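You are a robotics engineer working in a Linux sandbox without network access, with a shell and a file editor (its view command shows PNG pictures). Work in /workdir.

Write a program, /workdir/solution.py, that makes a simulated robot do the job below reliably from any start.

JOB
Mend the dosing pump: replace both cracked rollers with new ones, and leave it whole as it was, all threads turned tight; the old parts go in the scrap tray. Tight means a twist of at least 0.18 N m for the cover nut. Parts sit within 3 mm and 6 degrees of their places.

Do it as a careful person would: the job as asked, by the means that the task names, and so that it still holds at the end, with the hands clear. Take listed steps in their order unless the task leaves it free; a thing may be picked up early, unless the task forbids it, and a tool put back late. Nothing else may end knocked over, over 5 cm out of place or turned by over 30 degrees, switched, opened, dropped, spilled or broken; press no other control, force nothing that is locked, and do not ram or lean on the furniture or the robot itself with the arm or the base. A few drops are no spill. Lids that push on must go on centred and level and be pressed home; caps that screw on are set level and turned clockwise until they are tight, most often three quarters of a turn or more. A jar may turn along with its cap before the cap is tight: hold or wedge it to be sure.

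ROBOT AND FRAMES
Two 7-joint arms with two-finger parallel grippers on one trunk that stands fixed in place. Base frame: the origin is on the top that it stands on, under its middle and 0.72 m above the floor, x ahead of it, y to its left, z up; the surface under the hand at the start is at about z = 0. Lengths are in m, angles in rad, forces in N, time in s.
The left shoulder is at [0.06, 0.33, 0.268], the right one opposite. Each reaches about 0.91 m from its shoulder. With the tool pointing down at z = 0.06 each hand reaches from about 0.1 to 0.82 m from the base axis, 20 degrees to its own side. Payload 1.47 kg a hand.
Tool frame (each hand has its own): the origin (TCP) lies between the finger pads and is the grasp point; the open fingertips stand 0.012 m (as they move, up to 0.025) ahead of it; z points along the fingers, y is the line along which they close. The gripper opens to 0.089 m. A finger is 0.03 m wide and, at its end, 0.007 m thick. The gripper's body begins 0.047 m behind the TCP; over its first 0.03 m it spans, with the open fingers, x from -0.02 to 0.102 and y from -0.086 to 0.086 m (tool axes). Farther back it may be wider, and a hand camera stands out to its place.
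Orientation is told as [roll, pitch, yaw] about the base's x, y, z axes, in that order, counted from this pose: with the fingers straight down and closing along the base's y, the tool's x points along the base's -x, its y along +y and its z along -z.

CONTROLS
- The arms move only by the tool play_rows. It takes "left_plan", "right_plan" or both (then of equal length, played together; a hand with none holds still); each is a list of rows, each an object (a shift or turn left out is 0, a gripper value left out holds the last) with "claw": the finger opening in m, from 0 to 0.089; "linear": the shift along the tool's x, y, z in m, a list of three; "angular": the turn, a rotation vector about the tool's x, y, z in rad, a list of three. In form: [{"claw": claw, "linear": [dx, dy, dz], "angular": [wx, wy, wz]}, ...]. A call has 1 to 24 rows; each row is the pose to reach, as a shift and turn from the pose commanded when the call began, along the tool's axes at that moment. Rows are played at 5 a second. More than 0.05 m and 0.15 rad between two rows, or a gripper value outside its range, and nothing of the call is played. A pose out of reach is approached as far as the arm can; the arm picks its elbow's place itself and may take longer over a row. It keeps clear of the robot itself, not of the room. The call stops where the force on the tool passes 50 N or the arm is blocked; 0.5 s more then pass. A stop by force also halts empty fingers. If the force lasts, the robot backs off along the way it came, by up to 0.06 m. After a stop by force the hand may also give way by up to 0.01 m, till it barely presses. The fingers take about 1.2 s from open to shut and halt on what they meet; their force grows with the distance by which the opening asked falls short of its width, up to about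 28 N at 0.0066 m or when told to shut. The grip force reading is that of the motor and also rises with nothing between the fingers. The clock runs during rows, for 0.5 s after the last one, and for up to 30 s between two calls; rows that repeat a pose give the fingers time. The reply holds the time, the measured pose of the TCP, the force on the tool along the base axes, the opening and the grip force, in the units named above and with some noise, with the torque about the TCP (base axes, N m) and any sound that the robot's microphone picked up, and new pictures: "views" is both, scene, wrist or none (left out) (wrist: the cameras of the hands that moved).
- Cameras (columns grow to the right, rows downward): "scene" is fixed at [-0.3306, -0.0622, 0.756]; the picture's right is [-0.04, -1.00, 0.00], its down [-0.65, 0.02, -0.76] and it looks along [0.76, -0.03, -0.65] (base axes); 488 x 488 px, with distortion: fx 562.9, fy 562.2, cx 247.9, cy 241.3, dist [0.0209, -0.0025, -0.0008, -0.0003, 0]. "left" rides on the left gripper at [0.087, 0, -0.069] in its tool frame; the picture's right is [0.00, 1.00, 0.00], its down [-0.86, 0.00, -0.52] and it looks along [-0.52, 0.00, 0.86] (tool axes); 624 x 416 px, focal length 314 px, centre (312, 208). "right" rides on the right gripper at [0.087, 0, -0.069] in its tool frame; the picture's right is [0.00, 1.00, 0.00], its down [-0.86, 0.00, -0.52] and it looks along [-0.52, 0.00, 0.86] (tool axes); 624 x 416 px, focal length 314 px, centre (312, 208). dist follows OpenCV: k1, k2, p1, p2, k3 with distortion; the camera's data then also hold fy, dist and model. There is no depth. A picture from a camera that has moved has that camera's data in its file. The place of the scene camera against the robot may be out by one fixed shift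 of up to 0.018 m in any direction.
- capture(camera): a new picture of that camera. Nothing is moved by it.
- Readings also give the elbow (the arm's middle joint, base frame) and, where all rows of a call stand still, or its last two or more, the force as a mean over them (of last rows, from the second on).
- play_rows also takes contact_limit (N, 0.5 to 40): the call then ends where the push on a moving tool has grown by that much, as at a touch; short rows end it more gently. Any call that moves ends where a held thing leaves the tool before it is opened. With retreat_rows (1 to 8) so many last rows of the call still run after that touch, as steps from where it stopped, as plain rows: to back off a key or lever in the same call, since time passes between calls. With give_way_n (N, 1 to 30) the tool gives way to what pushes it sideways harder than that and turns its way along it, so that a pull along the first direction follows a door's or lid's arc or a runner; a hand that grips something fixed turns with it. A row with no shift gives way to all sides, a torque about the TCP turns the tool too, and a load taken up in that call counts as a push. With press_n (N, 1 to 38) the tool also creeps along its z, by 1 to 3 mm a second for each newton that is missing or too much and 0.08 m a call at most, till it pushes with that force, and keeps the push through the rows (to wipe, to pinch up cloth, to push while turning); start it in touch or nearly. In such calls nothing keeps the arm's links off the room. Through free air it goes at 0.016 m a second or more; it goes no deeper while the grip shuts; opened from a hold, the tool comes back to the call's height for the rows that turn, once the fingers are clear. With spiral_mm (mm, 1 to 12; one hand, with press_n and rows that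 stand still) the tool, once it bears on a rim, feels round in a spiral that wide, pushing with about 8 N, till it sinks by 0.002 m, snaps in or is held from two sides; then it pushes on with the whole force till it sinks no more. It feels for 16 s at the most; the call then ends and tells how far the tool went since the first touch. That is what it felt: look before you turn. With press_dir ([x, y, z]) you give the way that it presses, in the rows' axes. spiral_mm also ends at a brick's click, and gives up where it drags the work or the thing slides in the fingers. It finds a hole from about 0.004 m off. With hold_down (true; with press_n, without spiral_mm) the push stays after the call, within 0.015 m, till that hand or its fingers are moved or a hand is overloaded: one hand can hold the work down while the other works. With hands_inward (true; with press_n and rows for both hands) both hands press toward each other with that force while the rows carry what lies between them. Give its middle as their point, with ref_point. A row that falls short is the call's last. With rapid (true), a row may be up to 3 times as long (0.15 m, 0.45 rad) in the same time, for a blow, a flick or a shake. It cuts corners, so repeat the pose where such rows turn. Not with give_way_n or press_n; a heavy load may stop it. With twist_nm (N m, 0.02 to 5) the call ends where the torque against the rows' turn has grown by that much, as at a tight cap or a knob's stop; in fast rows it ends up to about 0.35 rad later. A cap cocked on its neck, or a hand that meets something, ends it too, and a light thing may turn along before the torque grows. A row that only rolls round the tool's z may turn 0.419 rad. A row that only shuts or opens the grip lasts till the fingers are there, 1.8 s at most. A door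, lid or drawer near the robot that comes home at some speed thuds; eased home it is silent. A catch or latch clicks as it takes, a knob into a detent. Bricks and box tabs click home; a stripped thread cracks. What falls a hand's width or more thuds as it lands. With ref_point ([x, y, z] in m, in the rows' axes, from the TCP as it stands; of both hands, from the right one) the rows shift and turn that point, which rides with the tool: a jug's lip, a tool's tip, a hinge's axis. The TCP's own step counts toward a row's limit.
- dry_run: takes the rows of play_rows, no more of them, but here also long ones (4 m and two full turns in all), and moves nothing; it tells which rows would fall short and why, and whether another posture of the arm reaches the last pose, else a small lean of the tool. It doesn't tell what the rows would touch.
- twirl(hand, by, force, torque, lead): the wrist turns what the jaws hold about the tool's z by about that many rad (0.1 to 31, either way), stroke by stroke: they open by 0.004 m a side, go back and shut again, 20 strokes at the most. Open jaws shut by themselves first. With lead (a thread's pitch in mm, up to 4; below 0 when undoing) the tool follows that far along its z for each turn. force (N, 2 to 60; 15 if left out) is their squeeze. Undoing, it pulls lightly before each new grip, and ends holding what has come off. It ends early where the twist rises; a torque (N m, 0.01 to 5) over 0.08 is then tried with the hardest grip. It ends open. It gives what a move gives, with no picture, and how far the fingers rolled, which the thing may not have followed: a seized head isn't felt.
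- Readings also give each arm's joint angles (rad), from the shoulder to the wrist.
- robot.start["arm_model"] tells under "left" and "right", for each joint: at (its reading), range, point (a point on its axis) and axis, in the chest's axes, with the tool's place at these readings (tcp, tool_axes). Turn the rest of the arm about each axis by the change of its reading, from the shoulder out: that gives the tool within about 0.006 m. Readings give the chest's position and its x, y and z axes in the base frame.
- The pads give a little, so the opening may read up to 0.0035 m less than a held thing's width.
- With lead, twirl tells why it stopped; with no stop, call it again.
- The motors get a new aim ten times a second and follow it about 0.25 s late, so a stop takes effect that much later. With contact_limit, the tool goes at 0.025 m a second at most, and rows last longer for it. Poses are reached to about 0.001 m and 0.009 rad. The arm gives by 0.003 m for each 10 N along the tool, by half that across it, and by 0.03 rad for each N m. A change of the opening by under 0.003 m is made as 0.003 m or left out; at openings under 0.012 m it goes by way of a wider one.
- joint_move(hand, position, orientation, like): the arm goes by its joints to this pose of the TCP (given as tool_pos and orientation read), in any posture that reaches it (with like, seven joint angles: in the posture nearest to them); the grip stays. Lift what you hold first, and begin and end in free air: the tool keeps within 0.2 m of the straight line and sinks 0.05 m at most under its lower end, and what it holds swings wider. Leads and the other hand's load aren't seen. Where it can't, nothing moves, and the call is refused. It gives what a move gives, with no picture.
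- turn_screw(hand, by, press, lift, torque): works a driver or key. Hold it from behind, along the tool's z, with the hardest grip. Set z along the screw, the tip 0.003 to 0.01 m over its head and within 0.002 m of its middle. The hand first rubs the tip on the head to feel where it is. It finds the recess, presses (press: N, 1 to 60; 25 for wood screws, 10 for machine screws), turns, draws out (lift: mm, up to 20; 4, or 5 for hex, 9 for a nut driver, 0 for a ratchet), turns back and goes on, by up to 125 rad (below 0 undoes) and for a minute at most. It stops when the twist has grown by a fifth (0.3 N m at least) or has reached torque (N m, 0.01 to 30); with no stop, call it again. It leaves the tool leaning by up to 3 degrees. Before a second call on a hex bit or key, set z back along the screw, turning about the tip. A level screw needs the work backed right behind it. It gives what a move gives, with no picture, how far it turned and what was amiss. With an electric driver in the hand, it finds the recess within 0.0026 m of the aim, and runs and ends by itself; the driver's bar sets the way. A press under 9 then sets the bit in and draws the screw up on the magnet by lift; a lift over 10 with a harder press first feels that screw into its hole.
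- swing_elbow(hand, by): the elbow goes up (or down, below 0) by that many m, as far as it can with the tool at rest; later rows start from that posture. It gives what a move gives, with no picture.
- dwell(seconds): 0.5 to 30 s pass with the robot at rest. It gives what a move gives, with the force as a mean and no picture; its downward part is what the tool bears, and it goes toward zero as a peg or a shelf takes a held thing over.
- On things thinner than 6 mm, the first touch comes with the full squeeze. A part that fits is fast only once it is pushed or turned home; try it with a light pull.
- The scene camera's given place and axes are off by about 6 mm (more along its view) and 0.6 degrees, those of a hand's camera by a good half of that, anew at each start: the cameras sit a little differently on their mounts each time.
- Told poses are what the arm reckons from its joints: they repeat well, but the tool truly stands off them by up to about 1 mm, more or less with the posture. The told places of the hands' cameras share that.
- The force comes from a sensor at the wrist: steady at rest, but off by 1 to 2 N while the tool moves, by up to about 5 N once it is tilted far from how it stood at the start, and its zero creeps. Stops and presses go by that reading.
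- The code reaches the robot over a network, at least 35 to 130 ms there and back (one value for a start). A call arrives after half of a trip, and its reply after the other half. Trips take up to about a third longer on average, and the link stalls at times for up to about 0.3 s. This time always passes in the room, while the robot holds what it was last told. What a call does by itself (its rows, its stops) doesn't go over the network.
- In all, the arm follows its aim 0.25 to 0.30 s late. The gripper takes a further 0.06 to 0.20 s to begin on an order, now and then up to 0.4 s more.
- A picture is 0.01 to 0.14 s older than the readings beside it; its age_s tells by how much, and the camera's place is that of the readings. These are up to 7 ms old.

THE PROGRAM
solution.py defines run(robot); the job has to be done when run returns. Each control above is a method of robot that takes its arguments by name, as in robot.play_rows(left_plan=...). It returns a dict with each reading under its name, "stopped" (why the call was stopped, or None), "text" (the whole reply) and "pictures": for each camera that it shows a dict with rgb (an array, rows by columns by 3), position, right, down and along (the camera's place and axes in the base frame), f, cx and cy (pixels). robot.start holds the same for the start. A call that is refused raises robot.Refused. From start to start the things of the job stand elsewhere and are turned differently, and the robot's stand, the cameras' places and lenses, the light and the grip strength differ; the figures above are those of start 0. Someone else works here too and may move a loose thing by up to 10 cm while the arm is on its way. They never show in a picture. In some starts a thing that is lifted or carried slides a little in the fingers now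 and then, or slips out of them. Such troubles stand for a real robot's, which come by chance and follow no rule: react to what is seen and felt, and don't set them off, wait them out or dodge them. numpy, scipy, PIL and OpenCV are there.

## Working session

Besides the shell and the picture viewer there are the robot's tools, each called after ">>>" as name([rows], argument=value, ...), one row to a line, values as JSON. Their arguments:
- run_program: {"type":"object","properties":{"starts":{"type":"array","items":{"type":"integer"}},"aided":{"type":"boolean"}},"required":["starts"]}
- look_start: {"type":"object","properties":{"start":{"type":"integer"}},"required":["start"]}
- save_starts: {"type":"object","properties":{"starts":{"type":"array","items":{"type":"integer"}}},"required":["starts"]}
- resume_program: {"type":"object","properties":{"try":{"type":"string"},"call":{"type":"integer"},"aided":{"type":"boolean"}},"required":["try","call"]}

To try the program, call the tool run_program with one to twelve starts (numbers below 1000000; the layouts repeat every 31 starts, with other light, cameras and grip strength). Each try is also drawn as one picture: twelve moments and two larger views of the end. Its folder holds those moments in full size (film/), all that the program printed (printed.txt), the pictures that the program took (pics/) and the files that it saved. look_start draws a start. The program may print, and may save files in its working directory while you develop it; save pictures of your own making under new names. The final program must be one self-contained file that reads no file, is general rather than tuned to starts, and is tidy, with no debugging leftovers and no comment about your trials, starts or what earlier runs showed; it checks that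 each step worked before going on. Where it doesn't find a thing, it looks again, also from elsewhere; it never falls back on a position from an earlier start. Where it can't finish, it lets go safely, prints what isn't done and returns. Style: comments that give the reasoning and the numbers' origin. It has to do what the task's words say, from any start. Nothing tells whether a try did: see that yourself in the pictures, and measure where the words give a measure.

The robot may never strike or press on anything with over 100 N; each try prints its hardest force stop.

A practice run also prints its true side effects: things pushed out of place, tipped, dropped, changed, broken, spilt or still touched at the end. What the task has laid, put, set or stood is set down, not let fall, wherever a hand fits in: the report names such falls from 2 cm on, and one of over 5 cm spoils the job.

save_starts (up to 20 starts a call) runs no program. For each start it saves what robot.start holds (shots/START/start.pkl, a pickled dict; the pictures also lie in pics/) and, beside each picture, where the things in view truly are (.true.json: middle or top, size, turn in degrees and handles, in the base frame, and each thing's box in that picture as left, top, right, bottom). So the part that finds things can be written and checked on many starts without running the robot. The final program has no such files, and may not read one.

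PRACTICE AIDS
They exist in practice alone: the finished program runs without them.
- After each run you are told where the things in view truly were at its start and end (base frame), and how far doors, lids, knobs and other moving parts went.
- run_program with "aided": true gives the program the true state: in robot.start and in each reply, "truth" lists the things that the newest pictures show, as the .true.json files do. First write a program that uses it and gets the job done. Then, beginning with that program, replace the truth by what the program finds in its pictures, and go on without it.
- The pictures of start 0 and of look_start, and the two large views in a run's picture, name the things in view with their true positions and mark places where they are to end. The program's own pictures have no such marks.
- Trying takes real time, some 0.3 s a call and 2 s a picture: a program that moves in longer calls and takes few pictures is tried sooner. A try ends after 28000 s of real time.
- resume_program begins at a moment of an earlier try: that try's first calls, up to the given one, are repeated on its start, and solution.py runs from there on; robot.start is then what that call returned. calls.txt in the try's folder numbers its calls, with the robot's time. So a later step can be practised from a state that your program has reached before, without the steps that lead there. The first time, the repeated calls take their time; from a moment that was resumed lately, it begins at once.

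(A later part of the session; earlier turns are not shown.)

>>> run_program(starts=[489,492,493,494,495,496,497,498,499,500,501])

```text
start 489: the program ran to its end; ended at 727 s after 395 calls; force stops 0; side effects: none; picture: runs/068_start489/film.png
truly, at the start (base frame, m): pump tube middle [0.26, -0.15, 0.063], turned -90.0 degrees; roller middle [0.146, 0.014, 0.012], turned -93.0 degrees; roller middle [0.092, -0.183, 0.012], turned 39.0 degrees; rotor bar middle [0.272, -0.15, 0.082], turned -90.0 degrees; pump cover middle [0.262, -0.15, 0.088], turned -90.0 degrees; rotor cap middle [0.272, -0.15, 0.094], turned -90.0 degrees; cover nut middle [0.262, -0.088, 0.118], turned -90.0 degrees; cover nut middle [0.262, -0.212, 0.118], turned -90.0 degrees; cracked roller middle [0.272, -0.171, 0.065], turned -90.0 degrees; scrap top [0.255, 0.24, 0.007], turned -90.0 degrees; leaflet middle [0.59, 0.048, 0.133], turned -91.0 degrees; scrap screen middle [0.348, -0.442, 0.017], turned 1.0 degrees; scrap tray middle [0.255, 0.24, 0.018], turned -90.0 degrees
truly, at the end (base frame, m): pump tube middle [0.26, -0.15, 0.063], turned -90.0 degrees; roller middle [0.272, -0.129, 0.065], turned -154.0 degrees; roller middle [0.272, -0.17, 0.065], turned 8.0 degrees; rotor bar middle [0.272, -0.15, 0.082], turned -90.0 degrees; pump cover middle [0.262, -0.15, 0.088], turned -90.0 degrees; rotor cap middle [0.272, -0.15, 0.094], turned 128.0 degrees; cover nut middle [0.262, -0.088, 0.118], turned 167.0 degrees; cover nut middle [0.262, -0.212, 0.118], turned -18.0 degrees; cracked roller middle [0.28, 0.241, 0.019], turned -8.0 degrees; cracked roller middle [0.28, 0.21, 0.019], turned -88.0 degrees; scrap top [0.255, 0.24, 0.007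], turned -90.0 degrees; scrap screen middle [0.348, -0.442, 0.017], turned 1.0 degrees; scrap screen middle [0.35, -0.603, 0.017], turned -1.0 degrees; rinse arm middle [0.257, -0.565, 0.014], turned -90.0 degrees; wash arm middle [0.193, -0.56, 0.016], turned -90.0 degrees
The pump is mended.

start 492: the program ran to its end; ended at 717 s after 399 calls; force stops 0; side effects: none; picture: runs/068_start492/film.png
truly, at the start (base frame, m): pump tube middle [0.26, -0.15, 0.063], turned -90.0 degrees; roller middle [0.182, 0.07, 0.015], turned 119.0 degrees; roller middle [0.115, 0.125, 0.012], turned 123.0 degrees; rotor bar middle [0.272, -0.15, 0.082], turned -90.0 degrees; pump cover middle [0.262, -0.15, 0.088], turned -90.0 degrees; rotor cap middle [0.272, -0.15, 0.094], turned -90.0 degrees; cover nut middle [0.262, -0.088, 0.118], turned -90.0 degrees; cover nut middle [0.262, -0.212, 0.118], turned -90.0 degrees; cracked roller middle [0.272, -0.129, 0.065], turned -90.0 degrees; cracked roller middle [0.272, -0.171, 0.065], turned -90.0 degrees; scrap top [0.255, 0.24, 0.007], turned -90.0 degrees; leaflet middle [0.55, 0.055, 0.133], turned -90.0 degrees; scrap tray middle [0.255, 0.24, 0.018], turned -90.0 degrees; scrap screen middle [0.348, -0.442, 0.017], turned 1.0 degrees
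truly, at the end (base frame, m): pump tube middle [0.26, -0.15, 0.063], turned -90.0 degrees; roller middle [0.272, -0.13, 0.065], turned 47.0 degrees; roller middle [0.272, -0.171, 0.065], turned 103.0 degrees; rotor bar middle [0.272, -0.15, 0.082], turned -90.0 degrees; pump cover middle [0.263, -0.15, 0.088], turned -90.0 degrees; rotor cap middle [0.272, -0.15, 0.094], turned -99.0 degrees; cover nut middle [0.262, -0.088, 0.118], turned -119.0 degrees; cover nut middle [0.262, -0.212, 0.118], turned -37.0 degrees; cracked roller middle [0.278, 0.244, 0.019], turned -29.0 degrees; cracked roller middle [0.277, 0.213, 0.019], turned -90.0 degrees; scrap top [0.255, 0.24, 0.007], turned -90.0 degrees; scrap screen middle [0.348, -0.442, 0.017], turned 1.0 degrees; scrap screen middle [0.35, -0.603, 0.017], turned -1.0 degrees; rinse arm middle [0.257, -0.565, 0.014], turned -90.0 degrees; wash arm middle [0.193, -0.56, 0.016], turned -90.0 degrees; leaflet middle [0.55, 0.055, 0.133], turned -90.0 degrees
The pump is mended.

start 493: the program ran to its end; ended at 670 s after 389 calls; force stops 0; side effects: none; picture: runs/068_start493/film.png
truly, at the start (base frame, m): pump tube middle [0.26, -0.15, 0.063], turned -90.0 degrees; roller middle [0.204, -0.023, 0.015], turned -42.0 degrees; roller middle [0.246, 0.004, 0.015], turned -95.0 degrees; rotor bar middle [0.272, -0.15, 0.082], turned -90.0 degrees; pump cover middle [0.262, -0.15, 0.088], turned -90.0 degrees; rotor cap middle [0.272, -0.15, 0.094], turned -90.0 degrees; cover nut middle [0.262, -0.088, 0.118], turned -90.0 degrees; cover nut middle [0.262, -0.212, 0.118], turned -90.0 degrees; cracked roller middle [0.272, -0.171, 0.065], turned -90.0 degrees; scrap top [0.255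, 0.24, 0.007], turned -90.0 degrees; scrap screen middle [0.348, -0.442, 0.017], turned 1.0 degrees; leaflet middle [0.603, 0.01, 0.133], turned -83.0 degrees; scrap tray middle [0.255, 0.24, 0.018], turned -90.0 degrees; rinse arm middle [0.257, -0.565, 0.014], turned -90.0 degrees; scrap screen middle [0.35, -0.603, 0.017], turned -1.0 degrees
truly, at the end (base frame, m): pump tube middle [0.26, -0.15, 0.063], turned -90.0 degrees; roller middle [0.272, -0.17, 0.065], turned -51.0 degrees; roller middle [0.272, -0.13, 0.065], turned 165.0 degrees; rotor bar middle [0.272, -0.15, 0.082], turned -90.0 degrees; pump cover middle [0.262, -0.15, 0.088], turned -90.0 degrees; rotor cap middle [0.272, -0.15, 0.094], turned 128.0 degrees; cover nut middle [0.262, -0.088, 0.118], turned -132.0 degrees; cover nut middle [0.262, -0.212, 0.118], turned 92.0 degrees; cracked roller middle [0.276, 0.241, 0.019], turned -29.0 degrees; cracked roller middle [0.277, 0.211, 0.019], turned -89.0 degrees; scrap screen middle [0.348, -0.442, 0.017], turned 1.0 degrees; scrap screen middle [0.35, -0.603, 0.017], turned -1.0 degrees; rinse arm middle [0.257, -0.565, 0.014], turned -90.0 degrees; wash arm middle [0.193, -0.56, 0.016], turned -90.0 degrees
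The pump is mended.

start 494: the program ran to its end; ended at 1072 s after 662 calls; force stops 0; side effects: none; picture: runs/068_start494/film.png
truly, at the start (base frame, m): pump tube middle [0.16, -0.15, 0.063], turned -90.0 degrees; roller middle [0.057, -0.056, 0.012], turned -180.0 degrees; roller middle [0.011, 0.109, 0.012], turned -95.0 degrees; rotor bar middle [0.172, -0.15, 0.082], turned -90.0 degrees; pump cover middle [0.162, -0.15, 0.088], turned -90.0 degrees; cover nut middle [0.162, -0.088, 0.118], turned -90.0 degrees; cover nut middle [0.162, -0.212, 0.118], turned -90.0 degrees; scrap top [0.145, 0.169, 0.007], turned -52.0 degrees; leaflet middle [0.49, 0.017, 0.133], turned -97.0 degrees; scrap screen middle [0.248, -0.442, 0.017], turned 1.0 degrees
truly, at the end (base frame, m): pump tube middle [0.16, -0.15, 0.063], turned -90.0 degrees; roller middle [0.172, -0.129, 0.065], turned 137.0 degrees; roller middle [0.172, -0.171, 0.065], turned -145.0 degrees; rotor bar middle [0.172, -0.15, 0.082], turned -90.0 degrees; pump cover middle [0.162, -0.151, 0.088], turned -90.0 degrees; rotor cap middle [0.172, -0.15, 0.094], turned -14.0 degrees; cover nut middle [0.162, -0.088, 0.118], turned -180.0 degrees; cover nut middle [0.162, -0.212, 0.118], turned -84.0 degrees; cracked roller middle [0.145, 0.132, 0.019], turned -60.0 degrees; cracked roller middle [0.181, 0.159, 0.019], turned -60.0 degrees; scrap top [0.145, 0.169, 0.007], turned -52.0 degrees; scrap screen middle [0.248, -0.442, 0.017], turned 1.0 degrees; scrap screen middle [0.25, -0.603, 0.017], turned -1.0 degrees
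Trying again: the nut slipped out of the fingers
Trying again: the rotor cap slipped out of the fingers
The pump is mended.

start 495: the program ran to its end; ended at 690 s after 394 calls; force stops 0; side effects: none; picture: runs/068_start495/film.png
truly, at the start (base frame, m): pump tube middle [0.21, -0.2, 0.063], turned -90.0 degrees; roller middle [0.33, -0.123, 0.015], turned -36.0 degrees; roller middle [0.205, 0.024, 0.015], turned 162.0 degrees; rotor bar middle [0.222, -0.2, 0.082], turned -90.0 degrees; pump cover middle [0.212, -0.2, 0.088], turned -90.0 degrees; rotor cap middle [0.222, -0.2, 0.094], turned -90.0 degrees; cover nut middle [0.212, -0.138, 0.118], turned -90.0 degrees; cover nut middle [0.212, -0.262, 0.118], turned -90.0 degrees; cracked roller middle [0.222, -0.179, 0.065], turned -90.0 degrees; scrap top [0.131, 0.142, 0.007], turned -55.0 degrees; leaflet middle [0.559, -0.079, 0.133], turned -91.0 degrees; scrap screen middle [0.298, -0.492, 0.017], turned 1.0 degrees; scrap screen middle [0.3, -0.653, 0.017], turned -1.0 degrees; rinse arm middle [0.207, -0.615, 0.014], turned -90.0 degrees
truly, at the end (base frame, m): pump tube middle [0.21, -0.2, 0.063], turned -90.0 degrees; roller middle [0.222, -0.22, 0.065], turned 66.0 degrees; roller middle [0.222, -0.179, 0.065], turned 93.0 degrees; rotor bar middle [0.222, -0.2, 0.082], turned -90.0 degrees; pump cover middle [0.212, -0.199, 0.088], turned -90.0 degrees; rotor cap middle [0.222, -0.2, 0.094], turned 82.0 degrees; cover nut middle [0.212, -0.138, 0.118], turned -164.0 degrees; cover nut middle [0.212, -0.262, 0.118], turned 39.0 degrees; cracked roller middle [0.128, 0.104, 0.019], turned -60.0 degrees; cracked roller middle [0.165, 0.13, 0.019], turned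 -60.0 degrees; scrap top [0.131, 0.142, 0.007], turned -55.0 degrees; scrap screen middle [0.298, -0.492, 0.017], turned 1.0 degrees; scrap screen middle [0.3, -0.653, 0.017], turned -1.0 degrees; rinse arm middle [0.207, -0.615, 0.014], turned -90.0 degrees; leaflet middle [0.559, -0.079, 0.133], turned -91.0 degrees
The pump is mended.

start 496: the program ran to its end; ended at 792 s after 461 calls; force stops 0; side effects: none; picture: runs/068_start496/film.png
truly, at the start (base frame, m): pump tube middle [0.361, -0.205, 0.063], turned -45.0 degrees; roller middle [0.182, -0.208, 0.012], turned -163.0 degrees; roller middle [0.219, -0.136, 0.015], turned -68.0 degrees; rotor bar middle [0.369, -0.197, 0.082], turned -45.0 degrees; pump cover middle [0.362, -0.204, 0.088], turned -45.0 degrees; rotor cap middle [0.369, -0.197, 0.094], turned -45.0 degrees; cover nut middle [0.318, -0.16, 0.118], turned -45.0 degrees; cover nut middle [0.406, -0.248, 0.118], turned -45.0 degrees; cracked roller middle [0.355, -0.182, 0.065], turned -45.0 degrees; cracked roller middle [0.384, -0.211, 0.065], turned -45.0 degrees; scrap top [0.245, -0.001, 0.007], turned 23.0 degrees; leaflet middle [0.49, 0.145, 0.133], turned -53.0 degrees; scrap tray middle [0.245, -0.001, 0.018], turned 23.0 degrees; scrap screen middle [0.629, -0.349, 0.017], turned 46.0 degrees; wash arm middle [0.603, -0.542, 0.016], turned -45.0 degrees
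truly, at the end (base frame, m): pump tube middle [0.361, -0.205, 0.063], turned -45.0 degrees; roller middle [0.384, -0.211, 0.065], turned -156.0 degrees; roller middle [0.354, -0.182, 0.065], turned -43.0 degrees; rotor bar middle [0.369, -0.197, 0.082], turned -45.0 degrees; pump cover middle [0.362, -0.204, 0.088], turned -45.0 degrees; rotor cap middle [0.369, -0.197, 0.094], turned -37.0 degrees; cover nut middle [0.318, -0.16, 0.118], turned 144.0 degrees; cover nut middle [0.406, -0.248, 0.118], turned 51.0 degrees; cracked roller middle [0.247, -0.002, 0.019], turned -60.0 degrees; cracked roller middle [0.22, -0.014, 0.019], turned -150.0 degrees; scrap top [0.245, -0.001, 0.007], turned 23.0 degrees; scrap screen middle [0.629, -0.349, 0.017], turned 46.0 degrees; scrap tray middle [0.245, -0.001, 0.018], turned 23.0 degrees; leaflet middle [0.49, 0.145, 0.133], turned -53.0 degrees
The pump is mended.

start 497: the program ran to its end; ended at 786 s after 490 calls; force stops 0; side effects: none; picture: runs/068_start497/film.png
truly, at the start (base frame, m): pump tube middle [0.16, -0.1, 0.063], turned -90.0 degrees; roller middle [0.003, -0.145, 0.012], turned -178.0 degrees; roller middle [0.285, -0.092, 0.015], turned 172.0 degrees; rotor bar middle [0.172, -0.1, 0.082], turned -90.0 degrees; pump cover middle [0.162, -0.1, 0.088], turned -90.0 degrees; rotor cap middle [0.172, -0.1, 0.094], turned -90.0 degrees; cover nut middle [0.162, -0.038, 0.118], turned -90.0 degrees; cover nut middle [0.162, -0.162, 0.118], turned -90.0 degrees; scrap top [0.087, 0.162, 0.007], turned -54.0 degrees; leaflet middle [0.502, 0.056, 0.133], turned -94.0 degrees; scrap screen middle [0.248, -0.392, 0.017], turned 1.0 degrees; scrap screen middle [0.25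, -0.553, 0.017], turned -1.0 degrees; scrap tray middle [0.087, 0.162, 0.018], turned -54.0 degrees
truly, at the end (base frame, m): pump tube middle [0.16, -0.1, 0.063], turned -90.0 degrees; roller middle [0.172, -0.121, 0.065], turned -167.0 degrees; roller middle [0.172, -0.08, 0.065], turned 63.0 degrees; rotor bar middle [0.172, -0.101, 0.082], turned -90.0 degrees; pump cover middle [0.162, -0.1, 0.088], turned -90.0 degrees; rotor cap middle [0.172, -0.1, 0.094], turned -81.0 degrees; cover nut middle [0.162, -0.038, 0.118], turned -83.0 degrees; cover nut middle [0.162, -0.162, 0.118], turned 147.0 degrees; cracked roller middle [0.082, 0.124, 0.019], turned -60.0 degrees; cracked roller middle [0.119, 0.151, 0.019], turned -60.0 degrees; scrap top [0.087, 0.162, 0.007], turned -54.0 degrees; scrap screen middle [0.248, -0.392, 0.017], turned 1.0 degrees; scrap screen middle [0.25, -0.553, 0.017], turned -1.0 degrees; leaflet middle [0.459, -0.82, 0.133], turned -90.0 degrees; scrap tray middle [0.087, 0.162, 0.018], turned -54.0 degrees
Trying again: the left arm cannot get to [0.047 0.136 0.028]
The pump is mended.

start 498: the program ran to its end; ended at 732 s after 417 calls; force stops 0; side effects: none; picture: runs/068_start498/film.png
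truly, at the start (base frame, m): pump tube middle [0.26, -0.15, 0.063], turned -90.0 degrees; roller middle [0.179, -0.009, 0.015], turned 63.0 degrees; roller middle [0.24, 0.106, 0.015], turned -109.0 degrees; rotor bar middle [0.272, -0.15, 0.082], turned -90.0 degrees; pump cover middle [0.262, -0.15, 0.088], turned -90.0 degrees; rotor cap middle [0.272, -0.15, 0.094], turned -90.0 degrees; cover nut middle [0.262, -0.088, 0.118], turned -90.0 degrees; cover nut middle [0.262, -0.212, 0.118], turned -90.0 degrees; cracked roller middle [0.272, -0.171, 0.065], turned -90.0 degrees; scrap top [0.255, 0.24, 0.007], turned -90.0 degrees; leaflet middle [0.553, -0.011, 0.133], turned -87.0 degrees; scrap screen middle [0.348, -0.442, 0.017], turned 1.0 degrees; scrap tray middle [0.255, 0.24, 0.018], turned -90.0 degrees
truly, at the end (base frame, m): pump tube middle [0.26, -0.15, 0.063], turned -90.0 degrees; roller middle [0.272, -0.13, 0.065], turned 44.0 degrees; roller middle [0.272, -0.17, 0.065], turned 161.0 degrees; rotor bar middle [0.272, -0.15, 0.082], turned -90.0 degrees; pump cover middle [0.262, -0.15, 0.088], turned -91.0 degrees; rotor cap middle [0.272, -0.15, 0.094], turned -90.0 degrees; cover nut middle [0.262, -0.088, 0.118], turned -153.0 degrees; cover nut middle [0.262, -0.212, 0.118], turned 27.0 degrees; cracked roller middle [0.278, 0.239, 0.019], turned -29.0 degrees; cracked roller middle [0.277, 0.209, 0.019], turned -89.0 degrees; scrap top [0.255, 0.24, 0.007], turned -90.0 degrees; scrap screen middle [0.348, -0.442, 0.017], turned 1.0 degrees; leaflet middle [0.553, -0.011, 0.133], turned -87.0 degrees; scrap screen middle [0.35, -0.603, 0.017], turned -1.0 degrees; rinse arm middle [0.257, -0.565, 0.014], turned -90.0 degrees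; wash arm middle [0.193, -0.56, 0.016], turned -90.0 degrees
The pump is mended.

start 499: the program ran to its end; ended at 2632 s after 1693 calls; force stops 0; side effects: none; picture: runs/068_start499/film.png
truly, at the start (base frame, m): pump tube middle [0.361, -0.205, 0.063], turned -45.0 degrees; roller middle [0.29, -0.052, 0.015], turned -97.0 degrees; roller middle [0.25, -0.173, 0.015], turned -2.0 degrees; rotor bar middle [0.369, -0.197, 0.082], turned -45.0 degrees; pump cover middle [0.362, -0.204, 0.088], turned -45.0 degrees; rotor cap middle [0.369, -0.197, 0.094], turned -45.0 degrees; cover nut middle [0.318, -0.16, 0.118], turned -45.0 degrees; cover nut middle [0.406, -0.247, 0.118], turned -45.0 degrees; cracked roller middle [0.355, -0.182, 0.065], turned -45.0 degrees; cracked roller middle [0.384, -0.211, 0.065], turned -45.0 degrees; scrap top [0.192, -0.004, 0.007], turned -35.0 degrees; leaflet middle [0.461, 0.093, 0.133], turned -43.0 degrees; scrap screen middle [0.629, -0.349, 0.017], turned 46.0 degrees; rinse arm middle [0.652, -0.501, 0.014], turned -45.0 degrees; scrap tray middle [0.192, -0.004, 0.018], turned -35.0 degrees; wash arm middle [0.603, -0.542, 0.016], turned -45.0 degrees
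truly, at the end (base frame, m): pump tube middle [0.361, -0.205, 0.063], turned -45.0 degrees; roller middle [0.355, -0.182, 0.065], turned -91.0 degrees; roller middle [0.25, -0.173, 0.015], turned -2.0 degrees; rotor bar middle [0.255, -0.3, 0.005], turned -120.0 degrees; pump cover middle [0.155, -0.175, 0.039], turned 0.0 degrees; rotor cap middle [0.455, -0.115, 0.01], turned -101.0 degrees; cover nut middle [0.365, -0.04, 0.012], turned 24.0 degrees; cover nut middle [0.215, -0.266, 0.009], turned 105.0 degrees; cracked roller middle [0.193, -0.003, 0.019], turned -60.0 degrees; cracked roller middle [0.169, 0.014, 0.019], turned -30.0 degrees; scrap top [0.192, -0.004, 0.007], turned -35.0 degrees; scrap tray middle [0.192, -0.004, 0.018], turned -35.0 degrees
Trying again: the new roller cannot be gripped from above
Trying again: the new roller cannot be gripped from above
Trying again: the new roller cannot be gripped from above
Trying again: the new roller cannot be gripped from above
Trying again: the new roller cannot be gripped from above
Trying again: the new roller cannot be gripped from above
Stopped: the new roller cannot be gripped from above
Not done: fit new roller, fit rotor bar, fit rotor cap, fit cover, fit nut, fit nut

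start 500: the program ran to its end; ended at 832 s after 451 calls; force stops 0; side effects: none; picture: runs/068_start500/film.png
truly, at the start (base frame, m): pump tube middle [0.26, -0.15, 0.063], turned -90.0 degrees; roller middle [0.268, -0.286, 0.014], turned -110.0 degrees; roller middle [0.08, -0.035, 0.012], turned 158.0 degrees; rotor bar middle [0.272, -0.15, 0.082], turned -90.0 degrees; pump cover middle [0.262, -0.15, 0.088], turned -90.0 degrees; rotor cap middle [0.272, -0.15, 0.094], turned -90.0 degrees; cover nut middle [0.262, -0.088, 0.118], turned -90.0 degrees; cover nut middle [0.262, -0.212, 0.118], turned -90.0 degrees; scrap top [0.255, 0.24, 0.007], turned -90.0 degrees; scrap screen middle [0.348, -0.442, 0.017], turned 1.0 degrees; leaflet middle [0.588, -0.045, 0.133], turned -101.0 degrees; scrap screen middle [0.35, -0.603, 0.017], turned -1.0 degrees; rinse arm middle [0.257, -0.565, 0.014], turned -90.0 degrees; wash arm middle [0.193, -0.56, 0.016], turned -90.0 degrees
truly, at the end (base frame, m): pump tube middle [0.26, -0.15, 0.063], turned -90.0 degrees; roller middle [0.272, -0.171, 0.065], turned 102.0 degrees; roller middle [0.272, -0.13, 0.065], turned 147.0 degrees; rotor bar middle [0.272, -0.15, 0.082], turned -90.0 degrees; pump cover middle [0.262, -0.15, 0.088], turned -90.0 degrees; rotor cap middle [0.272, -0.15, 0.094], turned 127.0 degrees; cover nut middle [0.262, -0.088, 0.118], turned 137.0 degrees; cover nut middle [0.262, -0.212, 0.118], turned 120.0 degrees; cracked roller middle [0.278, 0.242, 0.019], turned -30.0 degrees; cracked roller middle [0.279, 0.211, 0.019], turned -90.0 degrees; scrap screen middle [0.348, -0.442, 0.017], turned 1.0 degrees; scrap screen middle [0.35, -0.603,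 0.017], turned -1.0 degrees; leaflet middle [0.588, -0.045, 0.133], turned -101.0 degrees; rinse arm middle [0.257, -0.565, 0.014], turned -90.0 degrees; wash arm middle [0.193, -0.56, 0.016], turned -90.0 degrees
The pump is mended.

start 501: the program ran to its end; ended at 787 s after 424 calls; force stops 0; side effects: none; picture: runs/068_start501/film.png
truly, at the start (base frame, m): pump tube middle [0.361, -0.276, 0.063], turned -45.0 degrees; roller middle [0.287, -0.137, 0.015], turned -172.0 degrees; roller middle [0.251, -0.206, 0.015], turned 178.0 degrees; rotor bar middle [0.369, -0.267, 0.082], turned -45.0 degrees; pump cover middle [0.362, -0.274, 0.088], turned -45.0 degrees; rotor cap middle [0.369, -0.267, 0.094], turned -45.0 degrees; cover nut middle [0.318, -0.231, 0.118], turned -45.0 degrees; cover nut middle [0.406, -0.318, 0.118], turned -45.0 degrees; cracked roller middle [0.355, -0.253, 0.065], turned -45.0 degrees; cracked roller middle [0.384, -0.282, 0.065], turned -45.0 degrees; scrap top [0.116, -0.163, 0.007], turned 16.0 degrees; leaflet middle [0.464, 0.0, 0.133], turned -47.0 degrees; scrap screen middle [0.629, -0.42, 0.017], turned 46.0 degrees; wash arm middle [0.603, -0.613, 0.016], turned -45.0 degrees; rinse arm middle [0.652, -0.571, 0.014], turned -45.0 degrees; scrap tray middle [0.116, -0.163, 0.018], turned 16.0 degrees
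truly, at the end (base frame, m): pump tube middle [0.361, -0.276, 0.063], turned -45.0 degrees; roller middle [0.384, -0.282, 0.065], turned 103.0 degrees; roller middle [0.355, -0.253, 0.065], turned -178.0 degrees; rotor bar middle [0.369, -0.267, 0.082], turned -45.0 degrees; pump cover middle [0.363, -0.274, 0.088], turned -45.0 degrees; rotor cap middle [0.369, -0.267, 0.094], turned -54.0 degrees; cover nut middle [0.318, -0.231, 0.118], turned 25.0 degrees; cover nut middle [0.406, -0.318, 0.118], turned -170.0 degrees; cracked roller middle [0.136, -0.131, 0.019], turned 29.0 degrees; cracked roller middle [0.102, -0.118, 0.019], turned -60.0 degrees; scrap top [0.116, -0.163, 0.007], turned 16.0 degrees; scrap screen middle [0.629, -0.42, 0.017], turned 46.0 degrees; leaflet middle [0.464, 0.0, 0.133], turned -47.0 degrees; scrap tray middle [0.116, -0.163, 0.018], turned 16.0 degrees
The pump is mended.
```

```bash
cd /workdir; for d in runs/068_*; do echo "== $d"; cat $d/printed.txt; done
```

```text
== runs/068_start489
The pump is mended.
== runs/068_start492
The pump is mended.
== runs/068_start493
The pump is mended.
== runs/068_start494
Trying again: the nut slipped out of the fingers
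Trying again: the rotor cap slipped out of the fingers
The pump is mended.
== runs/068_start495
The pump is mended.
== runs/068_start496
The pump is mended.
== runs/068_start497
Trying again: the left arm cannot get to [0.047 0.136 0.028]
The pump is mended.
== runs/068_start498
The pump is mended.
== runs/068_start499
Trying again: the new roller cannot be gripped from above
Trying again: the new roller cannot be gripped from above
Trying again: the new roller cannot be gripped from above
Trying again: the new roller cannot be gripped from above
Trying again: the new roller cannot be gripped from above
Trying again: the new roller cannot be gripped from above
Stopped: the new roller cannot be gripped from above
Not done: fit new roller, fit rotor bar, fit rotor cap, fit cover, fit nut, fit nut
== runs/068_start500
The pump is mended.
== runs/068_start501
The pump is mended.
```

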